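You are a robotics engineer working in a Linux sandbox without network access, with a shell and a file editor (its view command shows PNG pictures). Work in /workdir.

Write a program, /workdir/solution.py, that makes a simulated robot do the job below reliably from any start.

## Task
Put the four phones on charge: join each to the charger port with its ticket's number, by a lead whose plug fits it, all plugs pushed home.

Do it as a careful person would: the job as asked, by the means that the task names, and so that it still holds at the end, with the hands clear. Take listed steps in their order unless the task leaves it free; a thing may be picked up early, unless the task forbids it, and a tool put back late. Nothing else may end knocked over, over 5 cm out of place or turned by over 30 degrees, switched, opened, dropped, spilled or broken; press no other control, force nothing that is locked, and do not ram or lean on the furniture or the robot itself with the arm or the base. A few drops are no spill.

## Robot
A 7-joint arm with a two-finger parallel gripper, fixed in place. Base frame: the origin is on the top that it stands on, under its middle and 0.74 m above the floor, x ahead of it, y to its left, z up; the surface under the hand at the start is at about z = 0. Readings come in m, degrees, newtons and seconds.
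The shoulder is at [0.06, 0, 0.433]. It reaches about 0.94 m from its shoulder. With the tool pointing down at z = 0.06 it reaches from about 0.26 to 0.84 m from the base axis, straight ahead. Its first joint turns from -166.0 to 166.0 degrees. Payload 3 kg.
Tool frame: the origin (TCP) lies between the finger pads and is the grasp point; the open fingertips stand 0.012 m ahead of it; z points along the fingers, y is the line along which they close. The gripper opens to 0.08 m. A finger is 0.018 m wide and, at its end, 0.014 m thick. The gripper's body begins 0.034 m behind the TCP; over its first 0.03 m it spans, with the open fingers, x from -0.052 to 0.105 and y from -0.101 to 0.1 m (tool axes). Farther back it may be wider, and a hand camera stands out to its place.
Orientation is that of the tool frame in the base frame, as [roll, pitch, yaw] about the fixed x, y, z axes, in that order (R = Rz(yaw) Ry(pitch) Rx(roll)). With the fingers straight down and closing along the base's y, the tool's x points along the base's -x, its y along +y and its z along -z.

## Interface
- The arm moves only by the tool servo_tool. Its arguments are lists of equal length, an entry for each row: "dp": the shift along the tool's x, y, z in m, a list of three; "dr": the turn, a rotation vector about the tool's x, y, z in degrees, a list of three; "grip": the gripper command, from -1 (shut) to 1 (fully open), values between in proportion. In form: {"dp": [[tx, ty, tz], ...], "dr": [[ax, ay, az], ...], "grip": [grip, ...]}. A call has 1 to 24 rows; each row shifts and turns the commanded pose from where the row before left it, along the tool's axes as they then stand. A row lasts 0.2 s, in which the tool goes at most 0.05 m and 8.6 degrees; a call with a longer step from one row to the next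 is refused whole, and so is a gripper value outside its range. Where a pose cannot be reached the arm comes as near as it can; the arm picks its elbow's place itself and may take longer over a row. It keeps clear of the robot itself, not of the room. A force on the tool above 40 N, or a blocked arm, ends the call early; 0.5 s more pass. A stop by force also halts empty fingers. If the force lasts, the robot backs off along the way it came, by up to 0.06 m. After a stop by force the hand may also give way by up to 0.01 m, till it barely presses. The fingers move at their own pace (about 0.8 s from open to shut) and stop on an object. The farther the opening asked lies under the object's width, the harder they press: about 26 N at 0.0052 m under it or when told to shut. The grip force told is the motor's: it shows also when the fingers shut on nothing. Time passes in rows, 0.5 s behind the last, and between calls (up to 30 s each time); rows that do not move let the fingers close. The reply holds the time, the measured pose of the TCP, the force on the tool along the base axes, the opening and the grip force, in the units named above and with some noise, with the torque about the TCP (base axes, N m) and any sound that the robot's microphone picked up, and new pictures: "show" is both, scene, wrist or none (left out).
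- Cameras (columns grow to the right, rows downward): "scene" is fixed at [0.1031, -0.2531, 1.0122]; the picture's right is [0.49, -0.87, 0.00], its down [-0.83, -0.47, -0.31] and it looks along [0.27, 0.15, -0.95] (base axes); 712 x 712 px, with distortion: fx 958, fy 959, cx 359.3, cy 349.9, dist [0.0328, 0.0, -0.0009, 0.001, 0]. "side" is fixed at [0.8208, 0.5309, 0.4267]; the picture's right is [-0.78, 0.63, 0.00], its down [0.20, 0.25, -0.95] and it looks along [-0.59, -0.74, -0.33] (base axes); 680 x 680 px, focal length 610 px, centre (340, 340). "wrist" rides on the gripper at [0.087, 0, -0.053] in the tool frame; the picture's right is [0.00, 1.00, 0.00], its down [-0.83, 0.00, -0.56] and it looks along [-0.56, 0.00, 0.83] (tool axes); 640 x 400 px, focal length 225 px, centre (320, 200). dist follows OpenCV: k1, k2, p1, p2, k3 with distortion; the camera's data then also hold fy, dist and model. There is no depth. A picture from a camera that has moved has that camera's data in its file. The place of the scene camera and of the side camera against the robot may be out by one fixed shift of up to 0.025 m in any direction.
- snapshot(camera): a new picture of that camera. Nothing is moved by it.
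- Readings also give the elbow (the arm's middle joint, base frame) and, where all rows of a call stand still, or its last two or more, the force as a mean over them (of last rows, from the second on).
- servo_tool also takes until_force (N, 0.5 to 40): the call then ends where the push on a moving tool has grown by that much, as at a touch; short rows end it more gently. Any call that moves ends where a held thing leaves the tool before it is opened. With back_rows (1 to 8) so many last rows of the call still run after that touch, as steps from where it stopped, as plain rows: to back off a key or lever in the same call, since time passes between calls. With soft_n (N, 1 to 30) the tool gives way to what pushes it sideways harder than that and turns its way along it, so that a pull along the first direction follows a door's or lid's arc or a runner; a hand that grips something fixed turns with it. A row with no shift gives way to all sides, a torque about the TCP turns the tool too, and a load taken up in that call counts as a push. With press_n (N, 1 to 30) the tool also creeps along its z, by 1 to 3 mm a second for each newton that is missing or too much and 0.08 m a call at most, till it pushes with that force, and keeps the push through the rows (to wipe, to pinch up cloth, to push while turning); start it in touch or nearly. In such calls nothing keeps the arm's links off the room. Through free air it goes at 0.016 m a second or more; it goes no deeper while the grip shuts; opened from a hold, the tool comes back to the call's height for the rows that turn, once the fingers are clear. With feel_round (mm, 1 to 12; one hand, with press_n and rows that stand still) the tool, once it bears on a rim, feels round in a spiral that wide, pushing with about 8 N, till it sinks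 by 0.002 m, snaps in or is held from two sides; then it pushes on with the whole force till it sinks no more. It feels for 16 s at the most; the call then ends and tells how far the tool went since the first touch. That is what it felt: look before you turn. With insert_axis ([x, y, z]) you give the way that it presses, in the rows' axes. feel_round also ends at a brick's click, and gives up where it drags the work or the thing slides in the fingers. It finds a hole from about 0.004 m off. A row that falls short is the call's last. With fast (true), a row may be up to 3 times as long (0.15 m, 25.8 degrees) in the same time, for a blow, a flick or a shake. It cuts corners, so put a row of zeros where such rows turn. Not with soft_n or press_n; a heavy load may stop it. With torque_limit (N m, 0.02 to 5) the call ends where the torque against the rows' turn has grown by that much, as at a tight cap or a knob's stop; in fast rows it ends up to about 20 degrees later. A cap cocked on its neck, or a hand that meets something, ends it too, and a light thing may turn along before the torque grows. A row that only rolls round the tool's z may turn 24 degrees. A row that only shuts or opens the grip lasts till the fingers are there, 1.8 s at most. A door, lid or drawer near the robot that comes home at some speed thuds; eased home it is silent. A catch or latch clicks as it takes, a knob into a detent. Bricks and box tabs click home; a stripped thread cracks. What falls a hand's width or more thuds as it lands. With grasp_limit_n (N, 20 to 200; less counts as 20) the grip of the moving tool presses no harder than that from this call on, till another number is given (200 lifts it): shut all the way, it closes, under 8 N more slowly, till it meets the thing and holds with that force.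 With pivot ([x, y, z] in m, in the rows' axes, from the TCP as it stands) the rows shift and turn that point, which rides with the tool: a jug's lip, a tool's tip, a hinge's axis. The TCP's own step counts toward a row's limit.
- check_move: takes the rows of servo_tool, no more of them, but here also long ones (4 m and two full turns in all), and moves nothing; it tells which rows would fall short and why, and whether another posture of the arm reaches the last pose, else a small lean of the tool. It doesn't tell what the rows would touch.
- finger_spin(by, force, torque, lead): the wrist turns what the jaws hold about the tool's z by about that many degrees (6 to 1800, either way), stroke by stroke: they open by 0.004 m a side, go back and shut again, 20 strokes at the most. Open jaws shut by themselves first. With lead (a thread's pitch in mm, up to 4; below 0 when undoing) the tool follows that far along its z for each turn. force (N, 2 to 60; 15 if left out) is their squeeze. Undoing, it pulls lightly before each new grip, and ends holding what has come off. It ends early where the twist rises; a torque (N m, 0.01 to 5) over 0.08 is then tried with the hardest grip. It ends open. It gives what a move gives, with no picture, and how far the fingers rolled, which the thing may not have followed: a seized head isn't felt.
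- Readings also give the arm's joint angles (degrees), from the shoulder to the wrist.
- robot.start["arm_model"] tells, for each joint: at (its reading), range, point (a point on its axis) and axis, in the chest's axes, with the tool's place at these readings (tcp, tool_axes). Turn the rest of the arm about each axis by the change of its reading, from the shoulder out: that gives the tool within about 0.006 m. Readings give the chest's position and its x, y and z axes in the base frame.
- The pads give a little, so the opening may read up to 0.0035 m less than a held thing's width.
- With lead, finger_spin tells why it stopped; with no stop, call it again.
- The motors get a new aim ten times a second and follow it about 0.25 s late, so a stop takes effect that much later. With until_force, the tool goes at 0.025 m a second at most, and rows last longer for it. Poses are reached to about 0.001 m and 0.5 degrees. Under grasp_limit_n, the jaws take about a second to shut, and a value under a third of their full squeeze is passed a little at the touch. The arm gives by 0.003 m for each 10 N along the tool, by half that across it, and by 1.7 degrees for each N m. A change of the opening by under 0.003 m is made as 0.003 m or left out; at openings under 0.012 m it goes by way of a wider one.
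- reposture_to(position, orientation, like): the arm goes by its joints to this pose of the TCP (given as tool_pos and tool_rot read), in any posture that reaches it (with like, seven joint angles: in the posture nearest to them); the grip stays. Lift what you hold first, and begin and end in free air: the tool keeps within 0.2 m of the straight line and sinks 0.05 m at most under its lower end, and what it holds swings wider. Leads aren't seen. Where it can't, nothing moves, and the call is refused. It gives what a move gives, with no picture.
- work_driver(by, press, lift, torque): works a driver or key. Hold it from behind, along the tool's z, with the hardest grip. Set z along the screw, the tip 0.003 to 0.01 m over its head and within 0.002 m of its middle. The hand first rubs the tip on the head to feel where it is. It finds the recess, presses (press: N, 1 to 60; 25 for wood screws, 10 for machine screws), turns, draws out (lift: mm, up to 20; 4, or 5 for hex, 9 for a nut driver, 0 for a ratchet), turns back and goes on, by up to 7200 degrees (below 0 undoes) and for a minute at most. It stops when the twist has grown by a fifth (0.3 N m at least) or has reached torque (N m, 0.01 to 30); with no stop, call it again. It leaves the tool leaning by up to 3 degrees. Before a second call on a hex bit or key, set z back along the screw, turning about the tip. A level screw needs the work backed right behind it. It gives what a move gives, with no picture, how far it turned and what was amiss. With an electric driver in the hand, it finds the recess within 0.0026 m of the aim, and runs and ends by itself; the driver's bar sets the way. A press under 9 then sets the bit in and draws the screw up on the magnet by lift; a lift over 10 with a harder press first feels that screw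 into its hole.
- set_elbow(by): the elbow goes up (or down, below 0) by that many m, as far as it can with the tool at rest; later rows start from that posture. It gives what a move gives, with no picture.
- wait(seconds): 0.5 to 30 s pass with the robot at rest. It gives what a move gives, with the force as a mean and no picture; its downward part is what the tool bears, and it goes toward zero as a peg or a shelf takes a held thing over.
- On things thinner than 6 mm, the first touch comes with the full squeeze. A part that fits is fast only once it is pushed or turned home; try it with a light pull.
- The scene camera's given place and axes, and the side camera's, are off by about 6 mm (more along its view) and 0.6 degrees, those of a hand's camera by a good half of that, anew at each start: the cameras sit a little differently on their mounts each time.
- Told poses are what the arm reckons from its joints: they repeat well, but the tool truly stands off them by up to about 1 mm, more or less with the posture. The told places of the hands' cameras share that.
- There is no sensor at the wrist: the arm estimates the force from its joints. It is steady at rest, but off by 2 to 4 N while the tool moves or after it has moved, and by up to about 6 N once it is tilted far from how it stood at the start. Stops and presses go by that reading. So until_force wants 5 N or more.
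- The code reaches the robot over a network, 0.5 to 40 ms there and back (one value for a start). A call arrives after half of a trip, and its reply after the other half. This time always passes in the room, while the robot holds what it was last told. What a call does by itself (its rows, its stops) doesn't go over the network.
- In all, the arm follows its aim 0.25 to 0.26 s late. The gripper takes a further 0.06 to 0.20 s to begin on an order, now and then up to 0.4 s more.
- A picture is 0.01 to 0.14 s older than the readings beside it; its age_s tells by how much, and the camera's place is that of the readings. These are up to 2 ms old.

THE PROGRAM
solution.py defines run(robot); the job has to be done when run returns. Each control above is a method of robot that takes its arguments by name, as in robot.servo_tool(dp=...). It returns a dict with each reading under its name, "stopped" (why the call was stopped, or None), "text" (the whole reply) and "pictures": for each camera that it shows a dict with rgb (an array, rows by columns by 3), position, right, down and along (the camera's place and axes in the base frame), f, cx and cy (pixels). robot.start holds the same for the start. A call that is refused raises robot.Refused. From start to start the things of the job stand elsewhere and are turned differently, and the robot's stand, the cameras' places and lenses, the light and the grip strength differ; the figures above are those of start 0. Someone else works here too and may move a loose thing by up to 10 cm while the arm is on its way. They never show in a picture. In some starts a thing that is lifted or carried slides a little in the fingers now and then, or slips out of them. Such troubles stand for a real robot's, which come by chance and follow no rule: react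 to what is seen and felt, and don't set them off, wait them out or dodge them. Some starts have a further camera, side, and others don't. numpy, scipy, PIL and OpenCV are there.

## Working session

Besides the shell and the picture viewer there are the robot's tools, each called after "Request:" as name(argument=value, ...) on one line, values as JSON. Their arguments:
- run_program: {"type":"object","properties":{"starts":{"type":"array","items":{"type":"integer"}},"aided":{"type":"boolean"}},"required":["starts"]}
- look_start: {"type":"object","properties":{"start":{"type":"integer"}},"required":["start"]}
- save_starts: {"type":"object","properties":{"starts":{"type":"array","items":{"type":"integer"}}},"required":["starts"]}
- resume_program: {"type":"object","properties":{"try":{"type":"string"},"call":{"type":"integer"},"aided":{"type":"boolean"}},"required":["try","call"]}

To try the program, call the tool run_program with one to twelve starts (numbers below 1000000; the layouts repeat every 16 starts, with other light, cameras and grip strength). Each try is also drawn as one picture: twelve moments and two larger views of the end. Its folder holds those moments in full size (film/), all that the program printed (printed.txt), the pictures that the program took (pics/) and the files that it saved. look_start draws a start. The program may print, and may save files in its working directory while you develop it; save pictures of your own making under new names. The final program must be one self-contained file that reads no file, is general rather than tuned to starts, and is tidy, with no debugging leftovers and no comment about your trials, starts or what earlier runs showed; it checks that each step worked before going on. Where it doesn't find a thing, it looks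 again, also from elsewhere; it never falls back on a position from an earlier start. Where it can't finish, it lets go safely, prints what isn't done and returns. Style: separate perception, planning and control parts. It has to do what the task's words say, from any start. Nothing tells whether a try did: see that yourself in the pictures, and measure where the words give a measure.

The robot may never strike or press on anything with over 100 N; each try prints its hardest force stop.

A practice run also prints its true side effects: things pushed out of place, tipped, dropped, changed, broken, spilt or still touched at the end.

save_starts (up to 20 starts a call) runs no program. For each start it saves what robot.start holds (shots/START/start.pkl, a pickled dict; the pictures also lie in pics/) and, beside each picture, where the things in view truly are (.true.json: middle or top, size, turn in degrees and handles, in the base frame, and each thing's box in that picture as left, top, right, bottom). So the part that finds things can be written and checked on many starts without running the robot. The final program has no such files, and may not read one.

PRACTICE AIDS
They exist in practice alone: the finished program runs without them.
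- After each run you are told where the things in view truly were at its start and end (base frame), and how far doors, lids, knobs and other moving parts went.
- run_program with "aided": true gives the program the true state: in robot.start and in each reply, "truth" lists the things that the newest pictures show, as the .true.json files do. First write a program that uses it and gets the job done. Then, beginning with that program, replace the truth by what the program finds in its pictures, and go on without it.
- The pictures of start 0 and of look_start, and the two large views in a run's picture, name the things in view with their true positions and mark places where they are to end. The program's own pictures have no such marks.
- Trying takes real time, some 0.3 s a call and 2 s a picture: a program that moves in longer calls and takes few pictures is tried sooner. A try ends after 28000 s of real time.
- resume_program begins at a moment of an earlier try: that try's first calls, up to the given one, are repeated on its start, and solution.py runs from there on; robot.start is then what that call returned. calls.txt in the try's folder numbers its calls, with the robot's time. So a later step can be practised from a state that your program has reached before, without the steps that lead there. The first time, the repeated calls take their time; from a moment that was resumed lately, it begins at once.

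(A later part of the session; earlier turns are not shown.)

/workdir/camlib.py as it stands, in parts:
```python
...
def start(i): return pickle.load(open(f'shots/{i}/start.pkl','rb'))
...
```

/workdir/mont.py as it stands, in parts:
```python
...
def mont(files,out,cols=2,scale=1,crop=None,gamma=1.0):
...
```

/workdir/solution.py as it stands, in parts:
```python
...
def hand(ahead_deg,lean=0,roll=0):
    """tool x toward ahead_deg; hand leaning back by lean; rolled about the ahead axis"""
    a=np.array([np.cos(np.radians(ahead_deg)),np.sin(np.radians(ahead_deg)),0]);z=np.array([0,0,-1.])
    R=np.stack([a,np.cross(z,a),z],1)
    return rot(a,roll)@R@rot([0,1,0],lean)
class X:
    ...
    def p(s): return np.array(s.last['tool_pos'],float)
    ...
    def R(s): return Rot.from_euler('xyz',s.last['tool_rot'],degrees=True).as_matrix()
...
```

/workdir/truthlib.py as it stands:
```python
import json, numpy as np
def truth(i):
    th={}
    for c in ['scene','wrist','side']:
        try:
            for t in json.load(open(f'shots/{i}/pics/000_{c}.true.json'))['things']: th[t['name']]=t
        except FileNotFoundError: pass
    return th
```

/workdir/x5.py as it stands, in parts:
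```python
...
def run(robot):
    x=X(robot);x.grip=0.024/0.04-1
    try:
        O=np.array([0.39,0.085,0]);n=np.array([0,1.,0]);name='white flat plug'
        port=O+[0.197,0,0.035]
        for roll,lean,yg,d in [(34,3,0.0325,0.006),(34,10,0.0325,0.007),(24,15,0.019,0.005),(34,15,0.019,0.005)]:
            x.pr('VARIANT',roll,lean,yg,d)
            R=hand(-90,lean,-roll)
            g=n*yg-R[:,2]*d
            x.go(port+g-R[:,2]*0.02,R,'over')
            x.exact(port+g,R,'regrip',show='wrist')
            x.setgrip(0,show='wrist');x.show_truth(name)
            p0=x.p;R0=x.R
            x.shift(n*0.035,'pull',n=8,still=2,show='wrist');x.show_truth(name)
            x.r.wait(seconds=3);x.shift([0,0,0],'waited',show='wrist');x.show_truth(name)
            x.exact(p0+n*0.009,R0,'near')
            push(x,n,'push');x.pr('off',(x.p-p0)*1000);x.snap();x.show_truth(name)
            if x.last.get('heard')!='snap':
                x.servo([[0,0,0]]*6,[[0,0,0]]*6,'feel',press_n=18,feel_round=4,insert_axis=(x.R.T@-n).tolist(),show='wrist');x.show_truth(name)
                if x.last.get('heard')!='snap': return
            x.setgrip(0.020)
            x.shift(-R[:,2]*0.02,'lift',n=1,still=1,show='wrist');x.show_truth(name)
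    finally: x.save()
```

```bash
cd /workdir; ls -d runs/* | tail -1; cat $(ls -d runs/* | tail -1)/log.txt | grep -vE "settle|^over|^near t|^regrip t"| sed 's/  */ /g; s/stopped in row//; s/; the commanded.*//; s/white flat plug//' | cut -c1-200
```

```text
runs/006_start11
VARIANT 34 3 0.0325 0.006
regrip fine t 22.4 [0.5908, 0.1179, 0.0398] [146.0, -2.6, -88.3] F [-0.4, -0.4, -0.2] w 0.0238 0.1 
grip t 23.5 [0.5909, 0.1179, 0.0398] [146.0, -2.6, -88.2] F [-0.2, -0.4, -0.3] w 0.0047 35.5 
 TRUTH  [0.587, 0.098, 0.034] 179.0 92 [0.03, 0.039]
pull t 26.0 [0.5902, 0.1531, 0.0395] [146.0, -2.6, -88.3] F [-0.9, -0.7, -1.3] w 0.0047 36.0 
 | heard: pop
 TRUTH  [0.587, 0.133, 0.034] 180.0 92 [0.03, 0.039]
waited t 30.2 [0.5903, 0.153, 0.0396] [146.0, -2.6, -88.3] F [-0.8, -0.6, -1.5] w 0.0047 35.9 
 TRUTH  [0.587, 0.133, 0.034] -180.0 92 [0.03, 0.039]
near fine t 32.9 [0.5913, 0.1266, 0.0401] [146.0, -2.6, -88.3] F [0.1, -1.1, -0.1] w 0.0047 36.7 
push t 35.5 [0.5903, 0.1169, 0.0402] [146.0, -2.4, -88.1] F [-0.2, 0.0, 0.1] w 0.0047 36.0 STOP  10: the force on the tool changed by as much as was asked
 | heard: snap
off [-0.6 -1. 0.4]
 TRUTH  [0.587, 0.097, 0.035] -180.0 91 [0.031, 0.039]
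grip t 36.4 [0.5915, 0.1165, 0.04] [146.0, -2.4, -88.1] F [-0.7, -1.3, 0.1] w 0.0196 0.1 
lift t 37.3 [0.6023, 0.1174, 0.0567] [146.0, -2.4, -88.1] F [-0.5, 0.2, -0.7] w 0.0196 0.1 
 TRUTH  [0.588, 0.097, 0.035] 180.0 91 [0.031, 0.039]
VARIANT 34 10 0.0325 0.007
regrip fine t 40.9 [0.5911, 0.1182, 0.0409] [145.6, -8.3, -84.5] F [-0.2, 0.2, -0.4] w 0.0196 0.0 
grip t 41.8 [0.591, 0.1183, 0.0408] [145.6, -8.3, -84.1] F [-0.3, 0.6, -0.5] w 0.0045 35.6 
 TRUTH  [0.588, 0.097, 0.035] -180.0 90 [0.031, 0.039]
pull t 44.3 [0.5909, 0.1529, 0.0406] [145.6, -8.3, -84.1] F [-0.1, 0.5, -0.8] w 0.0045 36.0 
 | heard: pop
 TRUTH  [0.587, 0.132, 0.035] -180.0 90 [0.031, 0.039]
waited t 48.5 [0.5909, 0.1529, 0.0406] [145.6, -8.3, -84.0] F [-0.1, 0.6, -0.9] w 0.0045 35.7 
 TRUTH  [0.587, 0.132, 0.035] -180.0 90 [0.031, 0.039]
near fine t 51.4 [0.5909, 0.1277, 0.0402] [145.7, -8.3, -83.9] F [0.5, 0.6, -0.5] w 0.0045 36.2 
push t 53.9 [0.5905, 0.1183, 0.0406] [145.7, -8.1, -83.9] F [0.2, 2.7, -0.2] w 0.0045 35.9 STOP  10: the force on the tool changed by as much as was asked
 | heard: snap
off [-0.5 0. -0.2]
 TRUTH  [0.587, 0.097, 0.035] -179.0 91 [0.03, 0.039]
grip t 54.8 [0.5906, 0.1182, 0.0406] [145.6, -8.6, -83.9] F [0.0, 0.4, 0.0] w 0.0194 0.0 
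lift t 55.7 [0.6022, 0.1216, 0.0565] [145.6, -8.6, -83.9] F [-0.4, -0.2, -0.5] w 0.0194 0.1 
 TRUTH  [0.587, 0.097, 0.035] -180.0 91 [0.031, 0.039]
VARIANT 24 15 0.019 0.005
regrip fine t 59.3 [0.5893, 0.1055, 0.0392] [155.1, -13.8, -83.5] F [0.5, 1.0, -0.3] w 0.0194 0.1 
grip t 60.6 [0.5894, 0.1056, 0.0392] [155.1, -13.7, -83.5] F [0.9, 1.4, -0.2] w 0.0103 36.6 
 TRUTH  [0.588, 0.097, 0.035] -180.0 92 [0.03, 0.039]
pull t 63.1 [0.5889, 0.1405, 0.039] [155.1, -13.8, -83.5] F [-0.5, 0.9, 0.2] w 0.0094 35.8 
 | heard: pop
 TRUTH  [0.587, 0.132, 0.034] -178.0 93 [0.027, 0.04]
waited t 67.3 [0.589, 0.1404, 0.039] [155.1, -13.8, -83.5] F [-0.6, 0.9, 0.4] w 0.0094 36.1 
 TRUTH  [0.587, 0.132, 0.034] -178.0 93 [0.027, 0.041]
near fine t 70.2 [0.5899, 0.1147, 0.0385] [155.1, -13.8, -83.5] F [-0.8, 1.9, -0.7] w 0.0094 35.5 
push t 72.2 [0.5892, 0.1117, 0.039] [155.2, -13.2, -83.4] F [-1.0, 3.1, -0.4] w 0.0094 36.4 STOP  7: the force on the tool changed by as much as was asked
off [-0.2 6.1 -0.2]
 TRUTH  [0.587, 0.103, 0.034] -177.0 94 [0.027, 0.041]
feel t 89.3 [0.5846, 0.1103, 0.0378] [153.5, -13.3, -82.8] F [4.9, 8.5, -0.1] w 0.0088 36.2 
 | the tool went since the first touch: [-0.0051, -0.0015, -0.0012]
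 TRUTH  [0.583, 0.103, 0.034] -160.0 108 [0.022, 0.046]
```

```bash
cd /workdir
mkdir -p src; cat > src/a_geometry.py <<'E'
"""Put four phones on charge: join each to the charger port with its ticket's number.

Parts: geometry and the sizes of things, perception, planning, control, and the job itself.
Lengths are in metres and angles in degrees unless a name says otherwise.
"""
import itertools
from dataclasses import dataclass, field

import cv2
import numpy as np
from scipy import ndimage
from scipy.optimize import least_squares, linear_sum_assignment
from scipy.spatial.transform import Rotation

# ======================================================================================
# Geometry and the sizes of things
# ======================================================================================

X, Y, Z = np.eye(3)

# Rack frame: x along the rack, y out of the sockets, z up; origin on the mat, under the
# middle of the charger's face.
PORT_X = (0.051, 0.017, -0.017, -0.051)
PORT_Z = 0.0385
LABEL_Y, LABEL_Z, LABEL_HALF = -0.0224, 0.064, (0.0139, 0.01615)
CRADLES = ((0.197, -0.1027), (0.118, -0.0835), (-0.118, -0.0835), (-0.197, -0.1027))
TICKET_Z, TICKET_HALF = 0.042, (0.01755, 0.0166)
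SOCKET_Z = 0.035


def unit(v):
    return np.asarray(v, float) / np.linalg.norm(v)


def turn(axis, degrees):
    return Rotation.from_rotvec(unit(axis) * np.radians(degrees)).as_matrix()


def heading_of(v):
    return float(np.degrees(np.arctan2(v[1], v[0])))


def wrap(degrees):
    return (degrees + 180.0) % 360.0 - 180.0


@dataclass
class Pose:
    """A frame: its origin p and its axes R (as columns)."""
    p: np.ndarray
    R: np.ndarray

    def __call__(self, points):
        return np.asarray(points, float) @ self.R.T + self.p

    def __mul__(self, other):
        return Pose(self(other.p), self.R @ other.R)

    def inverse(self):
        return Pose(-self.R.T @ self.p, self.R.T)

    def shifted(self, by):
        return Pose(self.p + by, self.R)

    def nudged(self, change):
        """Shifted by change[:3] and turned by change[3:] (radians), along its own axes."""
        return self * Pose(np.asarray(change[:3], float), Rotation.from_rotvec(change[3:]).as_matrix())


def level_pose(p, heading):
    return Pose(np.asarray(p, float), turn(Z, heading))


def hand_axes(heading, lean=0.0, roll=0.0):
    """Tool axes for fingers down and the camera toward heading, leaning back and rolled."""
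    return turn(Z, heading) @ turn(X, roll) @ np.diag([1.0, -1.0, -1.0]) @ turn(Y, lean)

E
cat > src/b_camera.py <<'E'

# ======================================================================================
# Perception: pictures
# ======================================================================================

class View:
    """A picture and its camera; mount is the correction to the camera's told pose."""

    def __init__(self, picture, tool=None, opening=None, mount=None):
        self.rgb = np.asarray(picture["rgb"], np.float32)[..., :3]
        u, _, vt = np.linalg.svd(np.array([picture["right"], picture["down"], picture["along"]], float).T)
        self.told = Pose(np.array(picture["position"], float), u @ vt)
        self.pose = self.told if mount is None else self.told.nudged(mount)
        self.focal = np.array([picture["f"], picture.get("fy", picture["f"])], float)
        self.centre = np.array([picture["cx"], picture["cy"]], float)
        self.k1 = float(picture.get("dist", [0.0])[0])
        self.tool, self.opening = tool, opening

    def project(self, points, pose=None):
        pose = pose or self.pose
        q = (np.asarray(points, float) - pose.p) @ pose.R
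        q = q[..., :2] / np.maximum(q[..., 2:], 1e-3)
        return q * (1 + self.k1 * (q * q).sum(-1, keepdims=True)) * self.focal + self.centre

    def on_level(self, pixels, z):
        """Where the rays of these pixels meet the height z."""
        q = (np.asarray(pixels, float) - self.centre) / self.focal
        q = q / (1 + self.k1 * (q * q).sum(-1, keepdims=True))
        ray = np.concatenate([q, np.ones_like(q[..., :1])], -1) @ self.pose.R.T
        return self.pose.p + ray * (z - self.pose.p[2]) / np.minimum(ray[..., 2:], -1e-3)

    def inside(self, pixels, margin=2.0):
        size = np.array(self.rgb.shape[1::-1]) - 1
        return np.all((pixels >= margin) & (pixels <= size - margin), -1)

    def sample(self, points, image=None):
        return sample_image(self.rgb if image is None else image, self.project(points))


def sample_image(image, pixels):
    """The image's values at an array of (column, row) places."""
    flat = np.asarray(pixels, np.float32).reshape(-1, pixels.shape[-2] if pixels.ndim > 1 else 1, 2)
    values = cv2.remap(image, flat[..., 0], flat[..., 1], cv2.INTER_LINEAR, borderMode=cv2.BORDER_REPLICATE)
    return values.reshape(pixels.shape[:-1] + image.shape[2:])


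def plane_grid(centre, right, down, half, step):
    """Points of a picture laid on a plane."""
    u, v = (np.arange(-round(h / step), round(h / step) + 1) * step for h in half)
    return centre + u[None, :, None] * right + v[:, None, None] * down


def find_edges(signal, pixels, normals, reach):
    """Where the signal falls most steeply along each outward normal, and how steeply."""
    steps = np.arange(-reach - 1.5, reach + 1.51, 0.25)
    tangents = normals[:, ::-1] * (1, -1)
    line = pixels[:, None] + steps[None, :, None] * normals[:, None]
    profile = sum(sample_image(signal, line + side * tangents[:, None]) for side in (-1.0, 0.0, 1.0)) / 3
    fall = -ndimage.gaussian_filter1d(profile, 2.5, axis=1, order=1, mode="nearest")[:, 5:-5] * 4
    steps = steps[5:-5]
    best = np.argmax((fall * np.exp(-0.5 * (steps / (1.2 * reach)) ** 2))[:, 1:-1], 1) + 1
    rows = np.arange(len(best))
    for _ in range(3):
        best = np.clip(best + (fall[rows, best + 1] > fall[rows, best]) - (fall[rows, best - 1] > fall[rows, best]),
                       1, len(steps) - 2)
    before, peak, after = (fall[rows, best + k] for k in (-1, 0, 1))
    bend = before - 2 * peak + after
    is_peak = (peak >= before) & (peak >= after) & (bend < 0)
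    offset = steps[best] + 0.125 * (before - after) / np.where(is_peak, bend, -np.inf)
    return pixels + offset[:, None] * normals, np.where(is_peak, np.maximum(peak, 0.0), 0.0)

E
cat > src/c_rack.py <<'E'

# ======================================================================================
# Perception: the rack, its tickets and sockets, and the hand camera's mount
# ======================================================================================

LABELS = np.array([(x, LABEL_Y, LABEL_Z) for x in PORT_X])
TICKETS = np.array([(x, y, TICKET_Z) for x, y in CRADLES])


def bright_squares(view):
    """Pixel centres of bright patches on a dark ground that have about a number label's size."""
    value = cv2.GaussianBlur(view.rgb.max(2), (0, 0), 0.6)
    found = []
    for level in np.geomspace(45, 225, 12):
        outlines, _ = cv2.findContours((value > level).astype(np.uint8), cv2.RETR_LIST, cv2.CHAIN_APPROX_NONE)
        for outline in outlines:
            if not 24 <= len(outline) <= 700:
                continue
            hull = view.on_level(cv2.convexHull(outline)[:, 0], 0.055)[:, :2].astype(np.float32) * 1000
            (x, y), sides, _ = cv2.minAreaRect(hull)
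            if min(sides) < 21 or max(sides) > 42 or cv2.contourArea(hull) < 0.8 * sides[0] * sides[1]:
                continue
            centre = np.array([x / 1000, y / 1000, 0.055])
            if all(np.linalg.norm(centre - other) > 0.012 for other in found):
                found.append(centre)
    return view.project(np.array(found).reshape(-1, 3))


def spot_rack(view):
    """The rack's rough pose from its row of port labels and the tickets beside it, or None."""
    pixels = bright_squares(view)
    high, low = view.on_level(pixels, LABEL_Z)[:, :2], view.on_level(pixels, TICKET_Z)[:, :2]
    model = np.vstack([LABELS, TICKETS])[:, :2]
    best, best_score = None, 5.5
    for a, b in itertools.permutations(range(len(pixels)), 2):
        for i, j in itertools.combinations(range(4), 2):
            if abs(np.linalg.norm(high[a] - high[b]) - (PORT_X[i] - PORT_X[j])) > 0.005:
                continue
            seen, known = high[[a, b]], model[[i, j]]
            for _ in range(2):
                pose = fit_level_pose(known, seen)
                expected = pose(np.c_[model, np.zeros(8)])[:, :2]
                options = np.array([high] * 4 + [low] * 4)
                gaps = np.linalg.norm(options - expected[:, None], axis=2)
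                hit = gaps.min(1) < np.repeat([0.007, 0.014], 4)
                if hit.sum() < 2:
                    break
                seen, known = options[np.arange(8), gaps.argmin(1)][hit], model[hit]
            score = hit.sum() - 10 * gaps.min(1)[hit].sum()
            if score > best_score and hit[:4].sum() >= 3:
                best, best_score = fit_level_pose(known, seen), score
    return best


def fit_level_pose(known, seen):
    a, b = known - known.mean(0), seen - seen.mean(0)
    heading = np.degrees(np.arctan2((a[:, 0] * b[:, 1] - a[:, 1] * b[:, 0]).sum(), (a * b).sum()))
    axes = turn(Z, heading)
    return Pose(np.append(seen.mean(0) - axes[:2, :2] @ known.mean(0), 0.0), axes)

E
cat > build.py <<'E'
import sys,glob
src=''.join(open(f).read() for f in sorted(glob.glob('/workdir/src/*.py')))
src=src.rstrip('\n')+'\n'
open('/workdir/core.py','w').write(src)
for f in sys.argv[1:]: src+='\n\n'+open(f).read()
open('/workdir/solution.py','w').write(src)
E
python3 build.py; python3 -c "
from core import *
import pickle,time
from truthlib import *
for i in range(16):
    s=pickle.load(open(f'shots/{i}/start.pkl','rb'));o=[]
    for c in ['scene','side','wrist']:
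        t=time.time();r=spot_rack(View(s['pictures'][c]))
        o.append(None if r is None else (np.round(r.p[:2],3).tolist(),round(heading_of(r.R[:,0]),1)))
    print(i,o,round(time.time()-t,2))
"
```

```text
0 [([0.362, -0.213], -45.0), ([0.355, -0.224], -44.6), None] 0.03
1 [([0.428, 0.134], -0.3), ([0.423, 0.138], 0.4), ([0.443, 0.131], -0.1)] 0.03
2 [([0.323, -0.319], -44.3), ([0.323, -0.314], -44.1), None] 0.03
3 [([0.385, 0.097], 0.6), ([0.378, 0.116], 0.2), ([0.386, 0.075], 0.3)] 0.03
4 [None, ([0.441, 0.12], -0.2), None] 0.03
5 [([0.454, -0.071], -0.3), ([0.461, -0.082], -0.8), None] 0.02
6 [([0.375, 0.092], -0.3), ([0.382, 0.084], 0.6), None] 0.03
7 [([0.43, 0.123], -0.4), ([0.436, 0.125], 0.2), ([0.441, 0.13], -0.6)] 0.03
8 [([0.328, -0.222], -45.4), ([0.336, -0.222], -44.5), None] 0.02
9 [([0.447, -0.046], -0.1), ([0.457, -0.059], 0.3), ([0.444, -0.068], 1.6)] 0.03
10 [([0.289, -0.221], -44.9), ([0.297, -0.239], -45.1), None] 0.02
11 [None, ([0.379, 0.105], -0.3), ([0.39, 0.081], -0.1)] 0.03
12 [([0.32, -0.27], -45.1), ([0.319, -0.259], -45.2), ([0.301, -0.248], -45.7)] 0.03
13 [([0.419, 0.136], -0.5), ([0.41, 0.157], 0.6), ([0.437, 0.13], -0.5)] 0.03
14 [([0.352, -0.261], -45.4), ([0.332, -0.284], -44.9), None] 0.02
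15 [([0.426, 0.103], -0.1), ([0.411, 0.094], 0.2), ([0.439, 0.085], -0.2)] 0.03
```

```bash
cd /workdir && ls && cat build.py && cat src/a_geometry.py src/b_camera.py src/c_rack.py
```

```text
ba1.py
ba2.py
build.py
camlib.py
core.py
dbg
m3.py
mont.py
pics
runs
shots
solution.py
src
start0
truthlib.py
x1.py
x2.py
x3.py
x4.py
x5.py
xbase.py
import sys,glob
src=''.join(open(f).read() for f in sorted(glob.glob('/workdir/src/*.py')))
src=src.rstrip('\n')+'\n'
open('/workdir/core.py','w').write(src)
for f in sys.argv[1:]: src+='\n\n'+open(f).read()
open('/workdir/solution.py','w').write(src)
"""Put four phones on charge: join each to the charger port with its ticket's number.

Parts: geometry and the sizes of things, perception, planning, control, and the job itself.
Lengths are in metres and angles in degrees unless a name says otherwise.
"""
import itertools
from dataclasses import dataclass, field

import cv2
import numpy as np
from scipy import ndimage
from scipy.optimize import least_squares, linear_sum_assignment
from scipy.spatial.transform import Rotation

# ======================================================================================
# Geometry and the sizes of things
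# ======================================================================================

X, Y, Z = np.eye(3)

# Rack frame: x along the rack, y out of the sockets, z up; origin on the mat, under the
# middle of the charger's face.
PORT_X = (0.051, 0.017, -0.017, -0.051)
PORT_Z = 0.0385
LABEL_Y, LABEL_Z, LABEL_HALF = -0.0224, 0.064, (0.0139, 0.01615)
CRADLES = ((0.197, -0.1027), (0.118, -0.0835), (-0.118, -0.0835), (-0.197, -0.1027))
TICKET_Z, TICKET_HALF = 0.042, (0.01755, 0.0166)
SOCKET_Z = 0.035


def unit(v):
    return np.asarray(v, float) / np.linalg.norm(v)


def turn(axis, degrees):
    return Rotation.from_rotvec(unit(axis) * np.radians(degrees)).as_matrix()


def heading_of(v):
    return float(np.degrees(np.arctan2(v[1], v[0])))


def wrap(degrees):
    return (degrees + 180.0) % 360.0 - 180.0


@dataclass
class Pose:
    """A frame: its origin p and its axes R (as columns)."""
    p: np.ndarray
    R: np.ndarray

    def __call__(self, points):
        return np.asarray(points, float) @ self.R.T + self.p

    def __mul__(self, other):
        return Pose(self(other.p), self.R @ other.R)

    def inverse(self):
        return Pose(-self.R.T @ self.p, self.R.T)

    def shifted(self, by):
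        return Pose(self.p + by, self.R)

    def nudged(self, change):
        """Shifted by change[:3] and turned by change[3:] (radians), along its own axes."""
        return self * Pose(np.asarray(change[:3], float), Rotation.from_rotvec(change[3:]).as_matrix())


def level_pose(p, heading):
    return Pose(np.asarray(p, float), turn(Z, heading))


def hand_axes(heading, lean=0.0, roll=0.0):
    """Tool axes for fingers down and the camera toward heading, leaning back and rolled."""
    return turn(Z, heading) @ turn(X, roll) @ np.diag([1.0, -1.0, -1.0]) @ turn(Y, lean)


# ======================================================================================
# Perception: pictures
# ======================================================================================

class View:
    """A picture and its camera; mount is the correction to the camera's told pose."""

    def __init__(self, picture, tool=None, opening=None, mount=None):
        self.rgb = np.asarray(picture["rgb"], np.float32)[..., :3]
        u, _, vt = np.linalg.svd(np.array([picture["right"], picture["down"], picture["along"]], float).T)
        self.told = Pose(np.array(picture["position"], float), u @ vt)
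        self.pose = self.told if mount is None else self.told.nudged(mount)
        self.focal = np.array([picture["f"], picture.get("fy", picture["f"])], float)
        self.centre = np.array([picture["cx"], picture["cy"]], float)
        self.k1 = float(picture.get("dist", [0.0])[0])
        self.tool, self.opening = tool, opening

    def project(self, points, pose=None):
        pose = pose or self.pose
        q = (np.asarray(points, float) - pose.p) @ pose.R
        q = q[..., :2] / np.maximum(q[..., 2:], 1e-3)
        return q * (1 + self.k1 * (q * q).sum(-1, keepdims=True)) * self.focal + self.centre

    def on_level(self, pixels, z):
        """Where the rays of these pixels meet the height z."""
        q = (np.asarray(pixels, float) - self.centre) / self.focal
        q = q / (1 + self.k1 * (q * q).sum(-1, keepdims=True))
        ray = np.concatenate([q, np.ones_like(q[..., :1])], -1) @ self.pose.R.T
        return self.pose.p + ray * (z - self.pose.p[2]) / np.minimum(ray[..., 2:], -1e-3)

    def inside(self, pixels, margin=2.0):
        size = np.array(self.rgb.shape[1::-1]) - 1
        return np.all((pixels >= margin) & (pixels <= size - margin), -1)

    def sample(self, points, image=None):
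        return sample_image(self.rgb if image is None else image, self.project(points))


def sample_image(image, pixels):
    """The image's values at an array of (column, row) places."""
    flat = np.asarray(pixels, np.float32).reshape(-1, pixels.shape[-2] if pixels.ndim > 1 else 1, 2)
    values = cv2.remap(image, flat[..., 0], flat[..., 1], cv2.INTER_LINEAR, borderMode=cv2.BORDER_REPLICATE)
    return values.reshape(pixels.shape[:-1] + image.shape[2:])


def plane_grid(centre, right, down, half, step):
    """Points of a picture laid on a plane."""
    u, v = (np.arange(-round(h / step), round(h / step) + 1) * step for h in half)
    return centre + u[None, :, None] * right + v[:, None, None] * down


def find_edges(signal, pixels, normals, reach):
    """Where the signal falls most steeply along each outward normal, and how steeply."""
    steps = np.arange(-reach - 1.5, reach + 1.51, 0.25)
    tangents = normals[:, ::-1] * (1, -1)
    line = pixels[:, None] + steps[None, :, None] * normals[:, None]
    profile = sum(sample_image(signal, line + side * tangents[:, None]) for side in (-1.0, 0.0, 1.0)) / 3
    fall = -ndimage.gaussian_filter1d(profile, 2.5, axis=1, order=1, mode="nearest")[:, 5:-5] * 4
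    steps = steps[5:-5]
    best = np.argmax((fall * np.exp(-0.5 * (steps / (1.2 * reach)) ** 2))[:, 1:-1], 1) + 1
    rows = np.arange(len(best))
    for _ in range(3):
        best = np.clip(best + (fall[rows, best + 1] > fall[rows, best]) - (fall[rows, best - 1] > fall[rows, best]),
                       1, len(steps) - 2)
    before, peak, after = (fall[rows, best + k] for k in (-1, 0, 1))
    bend = before - 2 * peak + after
    is_peak = (peak >= before) & (peak >= after) & (bend < 0)
    offset = steps[best] + 0.125 * (before - after) / np.where(is_peak, bend, -np.inf)
    return pixels + offset[:, None] * normals, np.where(is_peak, np.maximum(peak, 0.0), 0.0)


# ======================================================================================
# Perception: the rack, its tickets and sockets, and the hand camera's mount
# ======================================================================================

LABELS = np.array([(x, LABEL_Y, LABEL_Z) for x in PORT_X])
TICKETS = np.array([(x, y, TICKET_Z) for x, y in CRADLES])


def bright_squares(view):
    """Pixel centres of bright patches on a dark ground that have about a number label's size."""
    value = cv2.GaussianBlur(view.rgb.max(2), (0, 0), 0.6)
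    found = []
    for level in np.geomspace(45, 225, 12):
        outlines, _ = cv2.findContours((value > level).astype(np.uint8), cv2.RETR_LIST, cv2.CHAIN_APPROX_NONE)
        for outline in outlines:
            if not 24 <= len(outline) <= 700:
                continue
            hull = view.on_level(cv2.convexHull(outline)[:, 0], 0.055)[:, :2].astype(np.float32) * 1000
            (x, y), sides, _ = cv2.minAreaRect(hull)
            if min(sides) < 21 or max(sides) > 42 or cv2.contourArea(hull) < 0.8 * sides[0] * sides[1]:
                continue
            centre = np.array([x / 1000, y / 1000, 0.055])
            if all(np.linalg.norm(centre - other) > 0.012 for other in found):
                found.append(centre)
    return view.project(np.array(found).reshape(-1, 3))


def spot_rack(view):
    """The rack's rough pose from its row of port labels and the tickets beside it, or None."""
    pixels = bright_squares(view)
    high, low = view.on_level(pixels, LABEL_Z)[:, :2], view.on_level(pixels, TICKET_Z)[:, :2]
    model = np.vstack([LABELS, TICKETS])[:, :2]
    best, best_score = None, 5.5
    for a, b in itertools.permutations(range(len(pixels)), 2):
        for i, j in itertools.combinations(range(4), 2):
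            if abs(np.linalg.norm(high[a] - high[b]) - (PORT_X[i] - PORT_X[j])) > 0.005:
                continue
            seen, known = high[[a, b]], model[[i, j]]
            for _ in range(2):
                pose = fit_level_pose(known, seen)
                expected = pose(np.c_[model, np.zeros(8)])[:, :2]
                options = np.array([high] * 4 + [low] * 4)
                gaps = np.linalg.norm(options - expected[:, None], axis=2)
                hit = gaps.min(1) < np.repeat([0.007, 0.014], 4)
                if hit.sum() < 2:
                    break
                seen, known = options[np.arange(8), gaps.argmin(1)][hit], model[hit]
            score = hit.sum() - 10 * gaps.min(1)[hit].sum()
            if score > best_score and hit[:4].sum() >= 3:
                best, best_score = fit_level_pose(known, seen), score
    return best


def fit_level_pose(known, seen):
    a, b = known - known.mean(0), seen - seen.mean(0)
    heading = np.degrees(np.arctan2((a[:, 0] * b[:, 1] - a[:, 1] * b[:, 0]).sum(), (a * b).sum()))
    axes = turn(Z, heading)
    return Pose(np.append(seen.mean(0) - axes[:2, :2] @ known.mean(0), 0.0), axes)
```

```bash
cd /workdir && cat xbase.py && cat camlib.py truthlib.py mont.py && nproc && free -g
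```

```text
import numpy as np, pickle, time
from scipy.spatial.transform import Rotation as Rot
np.set_printoptions(precision=4,suppress=True,linewidth=150)
def rot(axis,deg): return Rot.from_rotvec(np.array(axis,float)/np.linalg.norm(axis)*np.radians(deg)).as_matrix()
def hand(ahead_deg,lean=0,roll=0):
    """tool x toward ahead_deg; hand leaning back by lean; rolled about the ahead axis"""
    a=np.array([np.cos(np.radians(ahead_deg)),np.sin(np.radians(ahead_deg)),0]);z=np.array([0,0,-1.])
    R=np.stack([a,np.cross(z,a),z],1)
    return rot(a,roll)@R@rot([0,1,0],lean)
class X:
    def __init__(s,robot):
        s.r=robot;s.last=robot.start;s.grip=1.0;s.log=[]
    @property
    def p(s): return np.array(s.last['tool_pos'],float)
    @property
    def R(s): return Rot.from_euler('xyz',s.last['tool_rot'],degrees=True).as_matrix()
    def rows(s,p,R,step=0.04,turn=8.0,p0=None,R0=None):
        p0=s.p if p0 is None else p0;R0=s.R if R0 is None else R0
        rv=Rot.from_matrix(R0.T@R).as_rotvec()
        n=int(max(1,np.ceil(np.linalg.norm(p-p0)/step),np.ceil(np.degrees(np.linalg.norm(rv))/turn)))
        dp=[];dr=[]
        for i in range(n):
            Ri=R0@Rot.from_rotvec(rv*i/n).as_matrix()
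            dp.append((Ri.T@(p-p0)/n).tolist());dr.append(np.degrees(rv/n).tolist())
        return dp,dr
    def servo(s,dp,dr,tag='',**k):
        s.last=s.r.servo_tool(dp=dp,dr=dr,grip=[s.grip]*len(dp),**k);s.note(tag);return s.last
    def note(s,tag):
        l=s.last
        s.pr(tag,'t',l['time'],l['tool_pos'],l['tool_rot'],'F',l['wrist_force'],'w',l['gripper_width'],l['finger_force'],'STOP' if l['stopped'] else '',l['stopped'] or '')
        known=('stops so far','stopped in','joints allow','mean force','time','tool_pos','tool_rot','wrist_','gripper_w','finger_f','joint a','elbow','chest')
        ex=[x for x in l['text'].split('\n') if not x.startswith(known)]
        if ex: s.pr('     |',' / '.join(ex))
        s.log.append((tag,l))
    def go(s,p,R=None,tag='',step=0.04,turn=8.0,**k):
        p=np.array(p,float);R=s.R if R is None else R
        dp,dr=s.rows(p,R,step,turn)
        while len(dp)>24:
            s.servo(dp[:24],dr[:24],tag+'..');dp,dr=dp[24:],dr[24:]
        r=s.servo(dp,dr,tag,**k)
        return r
    def setgrip(s,w,tag='grip',**k):
        s.grip=float(np.clip(w/0.04-1,-1,1));return s.servo([[0,0,0]],[[0,0,0]],tag,**k)
    def snap(s,cam='wrist',tag='snap'):
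        r=s.r.snapshot(camera=cam);s.log.append((tag,r));return r
    def check(s,p,R,tag=''):
        dp,dr=s.rows(np.array(p,float),R,0.05,8.5)
        if len(dp)>24: dp,dr=s.rows(np.array(p,float),R,0.1,20)
        r=s.r.check_move(dp=dp,dr=dr,grip=[s.grip]*len(dp));s.pr('CHECK',tag,r['text']);return r
    def pr(s,*a): s.txt=getattr(s,'txt','')+' '.join(map(str,a))+'\n'
    def save(s): pickle.dump(s.log,open('log.pkl','wb'));open('log.txt','w').write(s.txt)

    def truth(s,name):
        for tag,l in s.log[::-1]+[('',s.r.start)]:
            for t in l.get('truth') or []:
                if t['name']==name: return t
    def show_truth(s,*names):
        for n in names:
            t=s.truth(n);s.pr('   TRUTH',n,t['centre'],t.get('yaw'),t.get('tilt'),t.get('foot_top_z'))
    def shift(s,d,tag='',n=1,still=0,**k):
        dp=[(s.R.T@np.array(d,float)/n).tolist()]*n+[[0,0,0]]*still
        return s.servo(dp,[[0,0,0]]*len(dp),tag,**k)
    def exact(s,p,R=None,tag='',**k):
        R=s.R if R is None else R
        s.go(p,R,tag);s.servo([[0,0,0]]*2,[[0,0,0]]*2,tag+' settle')
        dp,dr=s.rows(np.array(p,float),R);return s.servo(dp+[[0,0,0]]*2,dr+[[0,0,0]]*2,tag+' fine',**k)
TIP={'wide':.009,'flat':.0062,'round':.014};WID={'wide':.016,'flat':.012,'round':.009}
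def az(a): return np.array([np.cos(np.radians(a)),np.sin(np.radians(a)),0])
UP=np.array([0,0,1.])
def pick(x,name,lean=20,back=0.012):
    """returns the body's front-centre in tool axes"""
    t=x.truth(name);kind=name.split()[1];a=t['yaw']+90;u=az(a)
    front=np.array(t['centre'])+u*((0.032+TIP[kind])/2-TIP[kind]);front[2]=0.0045 if kind=='round' else 0.004
    R=hand(a,lean);th=np.radians(lean)
    p=front-u*back;p[2]=0.012*np.cos(th)+0.009*np.sin(th)+0.0018
    x.grip=0.03/0.04-1
    x.go(p+[0,0,0.05],R,'above')
    x.go(p+[0,0,0.004],R,'pre');x.exact(p,R,'down',show='wrist')
    x.setgrip(0,show='wrist');x.show_truth(name)
    f=x.R.T@(front-x.p);f[1]=0
    x.shift([0,0,0.045],'lift',n=2,still=2,show='both');x.show_truth(name)
    return f
import numpy as np, cv2, pickle
class Cam:
    def __init__(s,p):
        s.rgb=p.get('rgb'); s.pos=np.array(p['position'],float)
        R=np.array([p['right'],p['down'],p['along']],float)
        u,_,vt=np.linalg.svd(R); s.R=u@vt
        s.K=np.array([[p['f'],0,p['cx']],[0,p.get('fy',p['f']),p['cy']],[0,0,1.]])
        s.d=np.array(p.get('dist',[0,0,0,0,0]),float)
    def proj(s,P):
        P=np.asarray(P,float); q=(P.reshape(-1,3)-s.pos)@s.R.T
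        x=q[:,0]/q[:,2]; y=q[:,1]/q[:,2]; r2=x*x+y*y; k1,k2,p1,p2,k3=s.d
        g=1+k1*r2+k2*r2**2+k3*r2**3
        xd=x*g+2*p1*x*y+p2*(r2+2*x*x); yd=y*g+p1*(r2+2*y*y)+2*p2*x*y
        return np.stack([s.K[0,0]*xd+s.K[0,2],s.K[1,1]*yd+s.K[1,2]],-1).reshape(P.shape[:-1]+(2,))
    def ray(s,uv):
        q=cv2.undistortPoints(np.array(uv,float).reshape(-1,1,2),s.K,s.d).reshape(-1,2)
        d=np.c_[q,np.ones(len(q))]@s.R
        return (d/np.linalg.norm(d,axis=1)[:,None]).squeeze()
    def onz(s,uv,z):
        d=s.ray(uv); return s.pos+d*((z-s.pos[2])/d[...,2])[...,None]
def tri(cs,uvs):
    A=np.zeros((3,3));b=np.zeros(3)
    for c,uv in zip(cs,uvs):
        d=c.ray(uv);M=np.eye(3)-np.outer(d,d);A+=M;b+=M@c.pos
    return np.linalg.solve(A,b)
def start(i): return pickle.load(open(f'shots/{i}/start.pkl','rb'))
def ortho(c,x0,x1,y0,y1,z,res):
    xs=np.arange(x0,x1,res);ys=np.arange(y1,y0,-res)
    X,Y=np.meshgrid(xs,ys);uv=c.proj(np.stack([X,Y,np.full_like(X,z)],-1)).astype(np.float32)
    return cv2.remap(c.rgb,uv[...,0],uv[...,1],cv2.INTER_CUBIC)
import json, numpy as np
def truth(i):
    th={}
    for c in ['scene','wrist','side']:
        try:
            for t in json.load(open(f'shots/{i}/pics/000_{c}.true.json'))['things']: th[t['name']]=t
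        except FileNotFoundError: pass
    return th
import sys,cv2,numpy as np
def mont(files,out,cols=2,scale=1,crop=None,gamma=1.0):
    ims=[]
    for f in files:
        im=cv2.imread(f) if isinstance(f,str) else f
        if crop: im=im[crop[1]:crop[3],crop[0]:crop[2]]
        if scale!=1: im=cv2.resize(im,None,fx=scale,fy=scale,interpolation=cv2.INTER_CUBIC if scale>1 else cv2.INTER_AREA)
        if gamma!=1: im=(255*(im/255.)**gamma).astype(np.uint8)
        im=im.copy()
        if isinstance(f,str): cv2.putText(im,f.split('/')[-1][:-4],(4,14),0,0.45,(0,255,255),1)
        ims.append(im)
    H=max(i.shape[0] for i in ims);W=max(i.shape[1] for i in ims)
    ims=[np.pad(i,((0,H-i.shape[0]),(0,W-i.shape[1]),(0,0))) for i in ims]
    while len(ims)%cols: ims.append(ims[0]*0)
    cv2.imwrite(out,np.vstack([np.hstack(ims[i:i+cols]) for i in range(0,len(ims),cols)]))
2
               total        used        free      shared  buff/cache   available
Mem:               3           0           3           0           0           3
Swap:              0           0           0
```

View /workdir/start0/pics/000_scene.png

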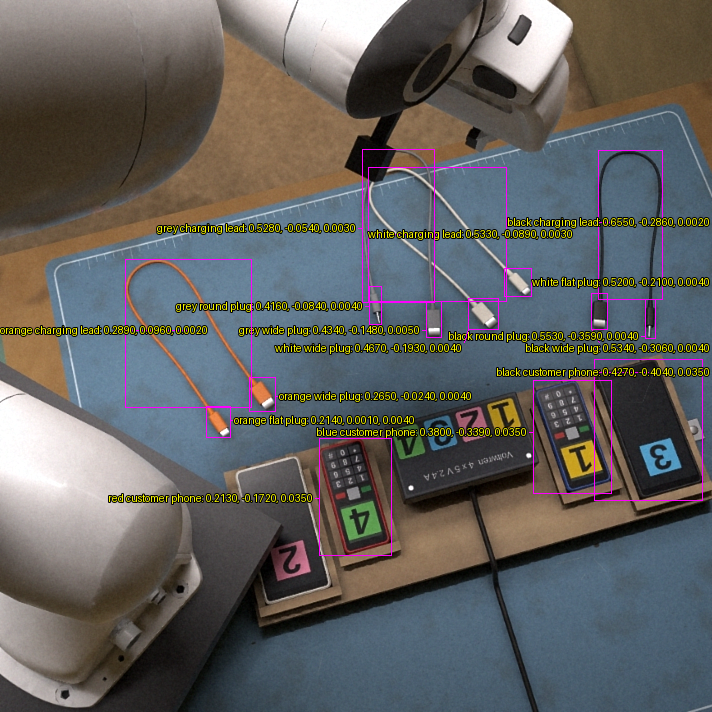

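```bash
cd /workdir && cat x5.py && python3 -c "
from mont import mont
mont([f'shots/{i}/pics/000_scene.png' for i in range(16)],'dbg/allscene.png',cols=4,scale=0.65)
" && ls runs/* | head -80
```

```text
def push(x,n,tag,F=16):
    x.shift(-n*0.024,tag,n=12,until_force=F)
def run(robot):
    x=X(robot);x.grip=0.024/0.04-1
    try:
        O=np.array([0.39,0.085,0]);n=np.array([0,1.,0]);name='white flat plug'
        port=O+[0.197,0,0.035]
        for roll,lean,yg,d in [(34,3,0.0325,0.006),(34,10,0.0325,0.007),(24,15,0.019,0.005),(34,15,0.019,0.005)]:
            x.pr('VARIANT',roll,lean,yg,d)
            R=hand(-90,lean,-roll)
            g=n*yg-R[:,2]*d
            x.go(port+g-R[:,2]*0.02,R,'over')
            x.exact(port+g,R,'regrip',show='wrist')
            x.setgrip(0,show='wrist');x.show_truth(name)
            p0=x.p;R0=x.R
            x.shift(n*0.035,'pull',n=8,still=2,show='wrist');x.show_truth(name)
            x.r.wait(seconds=3);x.shift([0,0,0],'waited',show='wrist');x.show_truth(name)
            x.exact(p0+n*0.009,R0,'near')
            push(x,n,'push');x.pr('off',(x.p-p0)*1000);x.snap();x.show_truth(name)
            if x.last.get('heard')!='snap':
                x.servo([[0,0,0]]*6,[[0,0,0]]*6,'feel',press_n=18,feel_round=4,insert_axis=(x.R.T@-n).tolist(),show='wrist');x.show_truth(name)
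                if x.last.get('heard')!='snap': return
            x.setgrip(0.020)
            x.shift(-R[:,2]*0.02,'lift',n=1,still=1,show='wrist');x.show_truth(name)
    finally: x.save()
runs/002_start4:
calls.txt
film
film.png
log.pkl
pics
printed.txt
solution.py

runs/003_start4:
calls.txt
film
film.png
log.pkl
pics
printed.txt
solution.py

runs/004_start4:
calls.txt
film
film.png
log.pkl
log.txt
pics
printed.txt
solution.py

runs/005_start11:
calls.txt
film
film.png
log.pkl
log.txt
pics
printed.txt
solution.py

runs/006_start11:
calls.txt
film
film.png
log.pkl
log.txt
pics
printed.txt
solution.py
```

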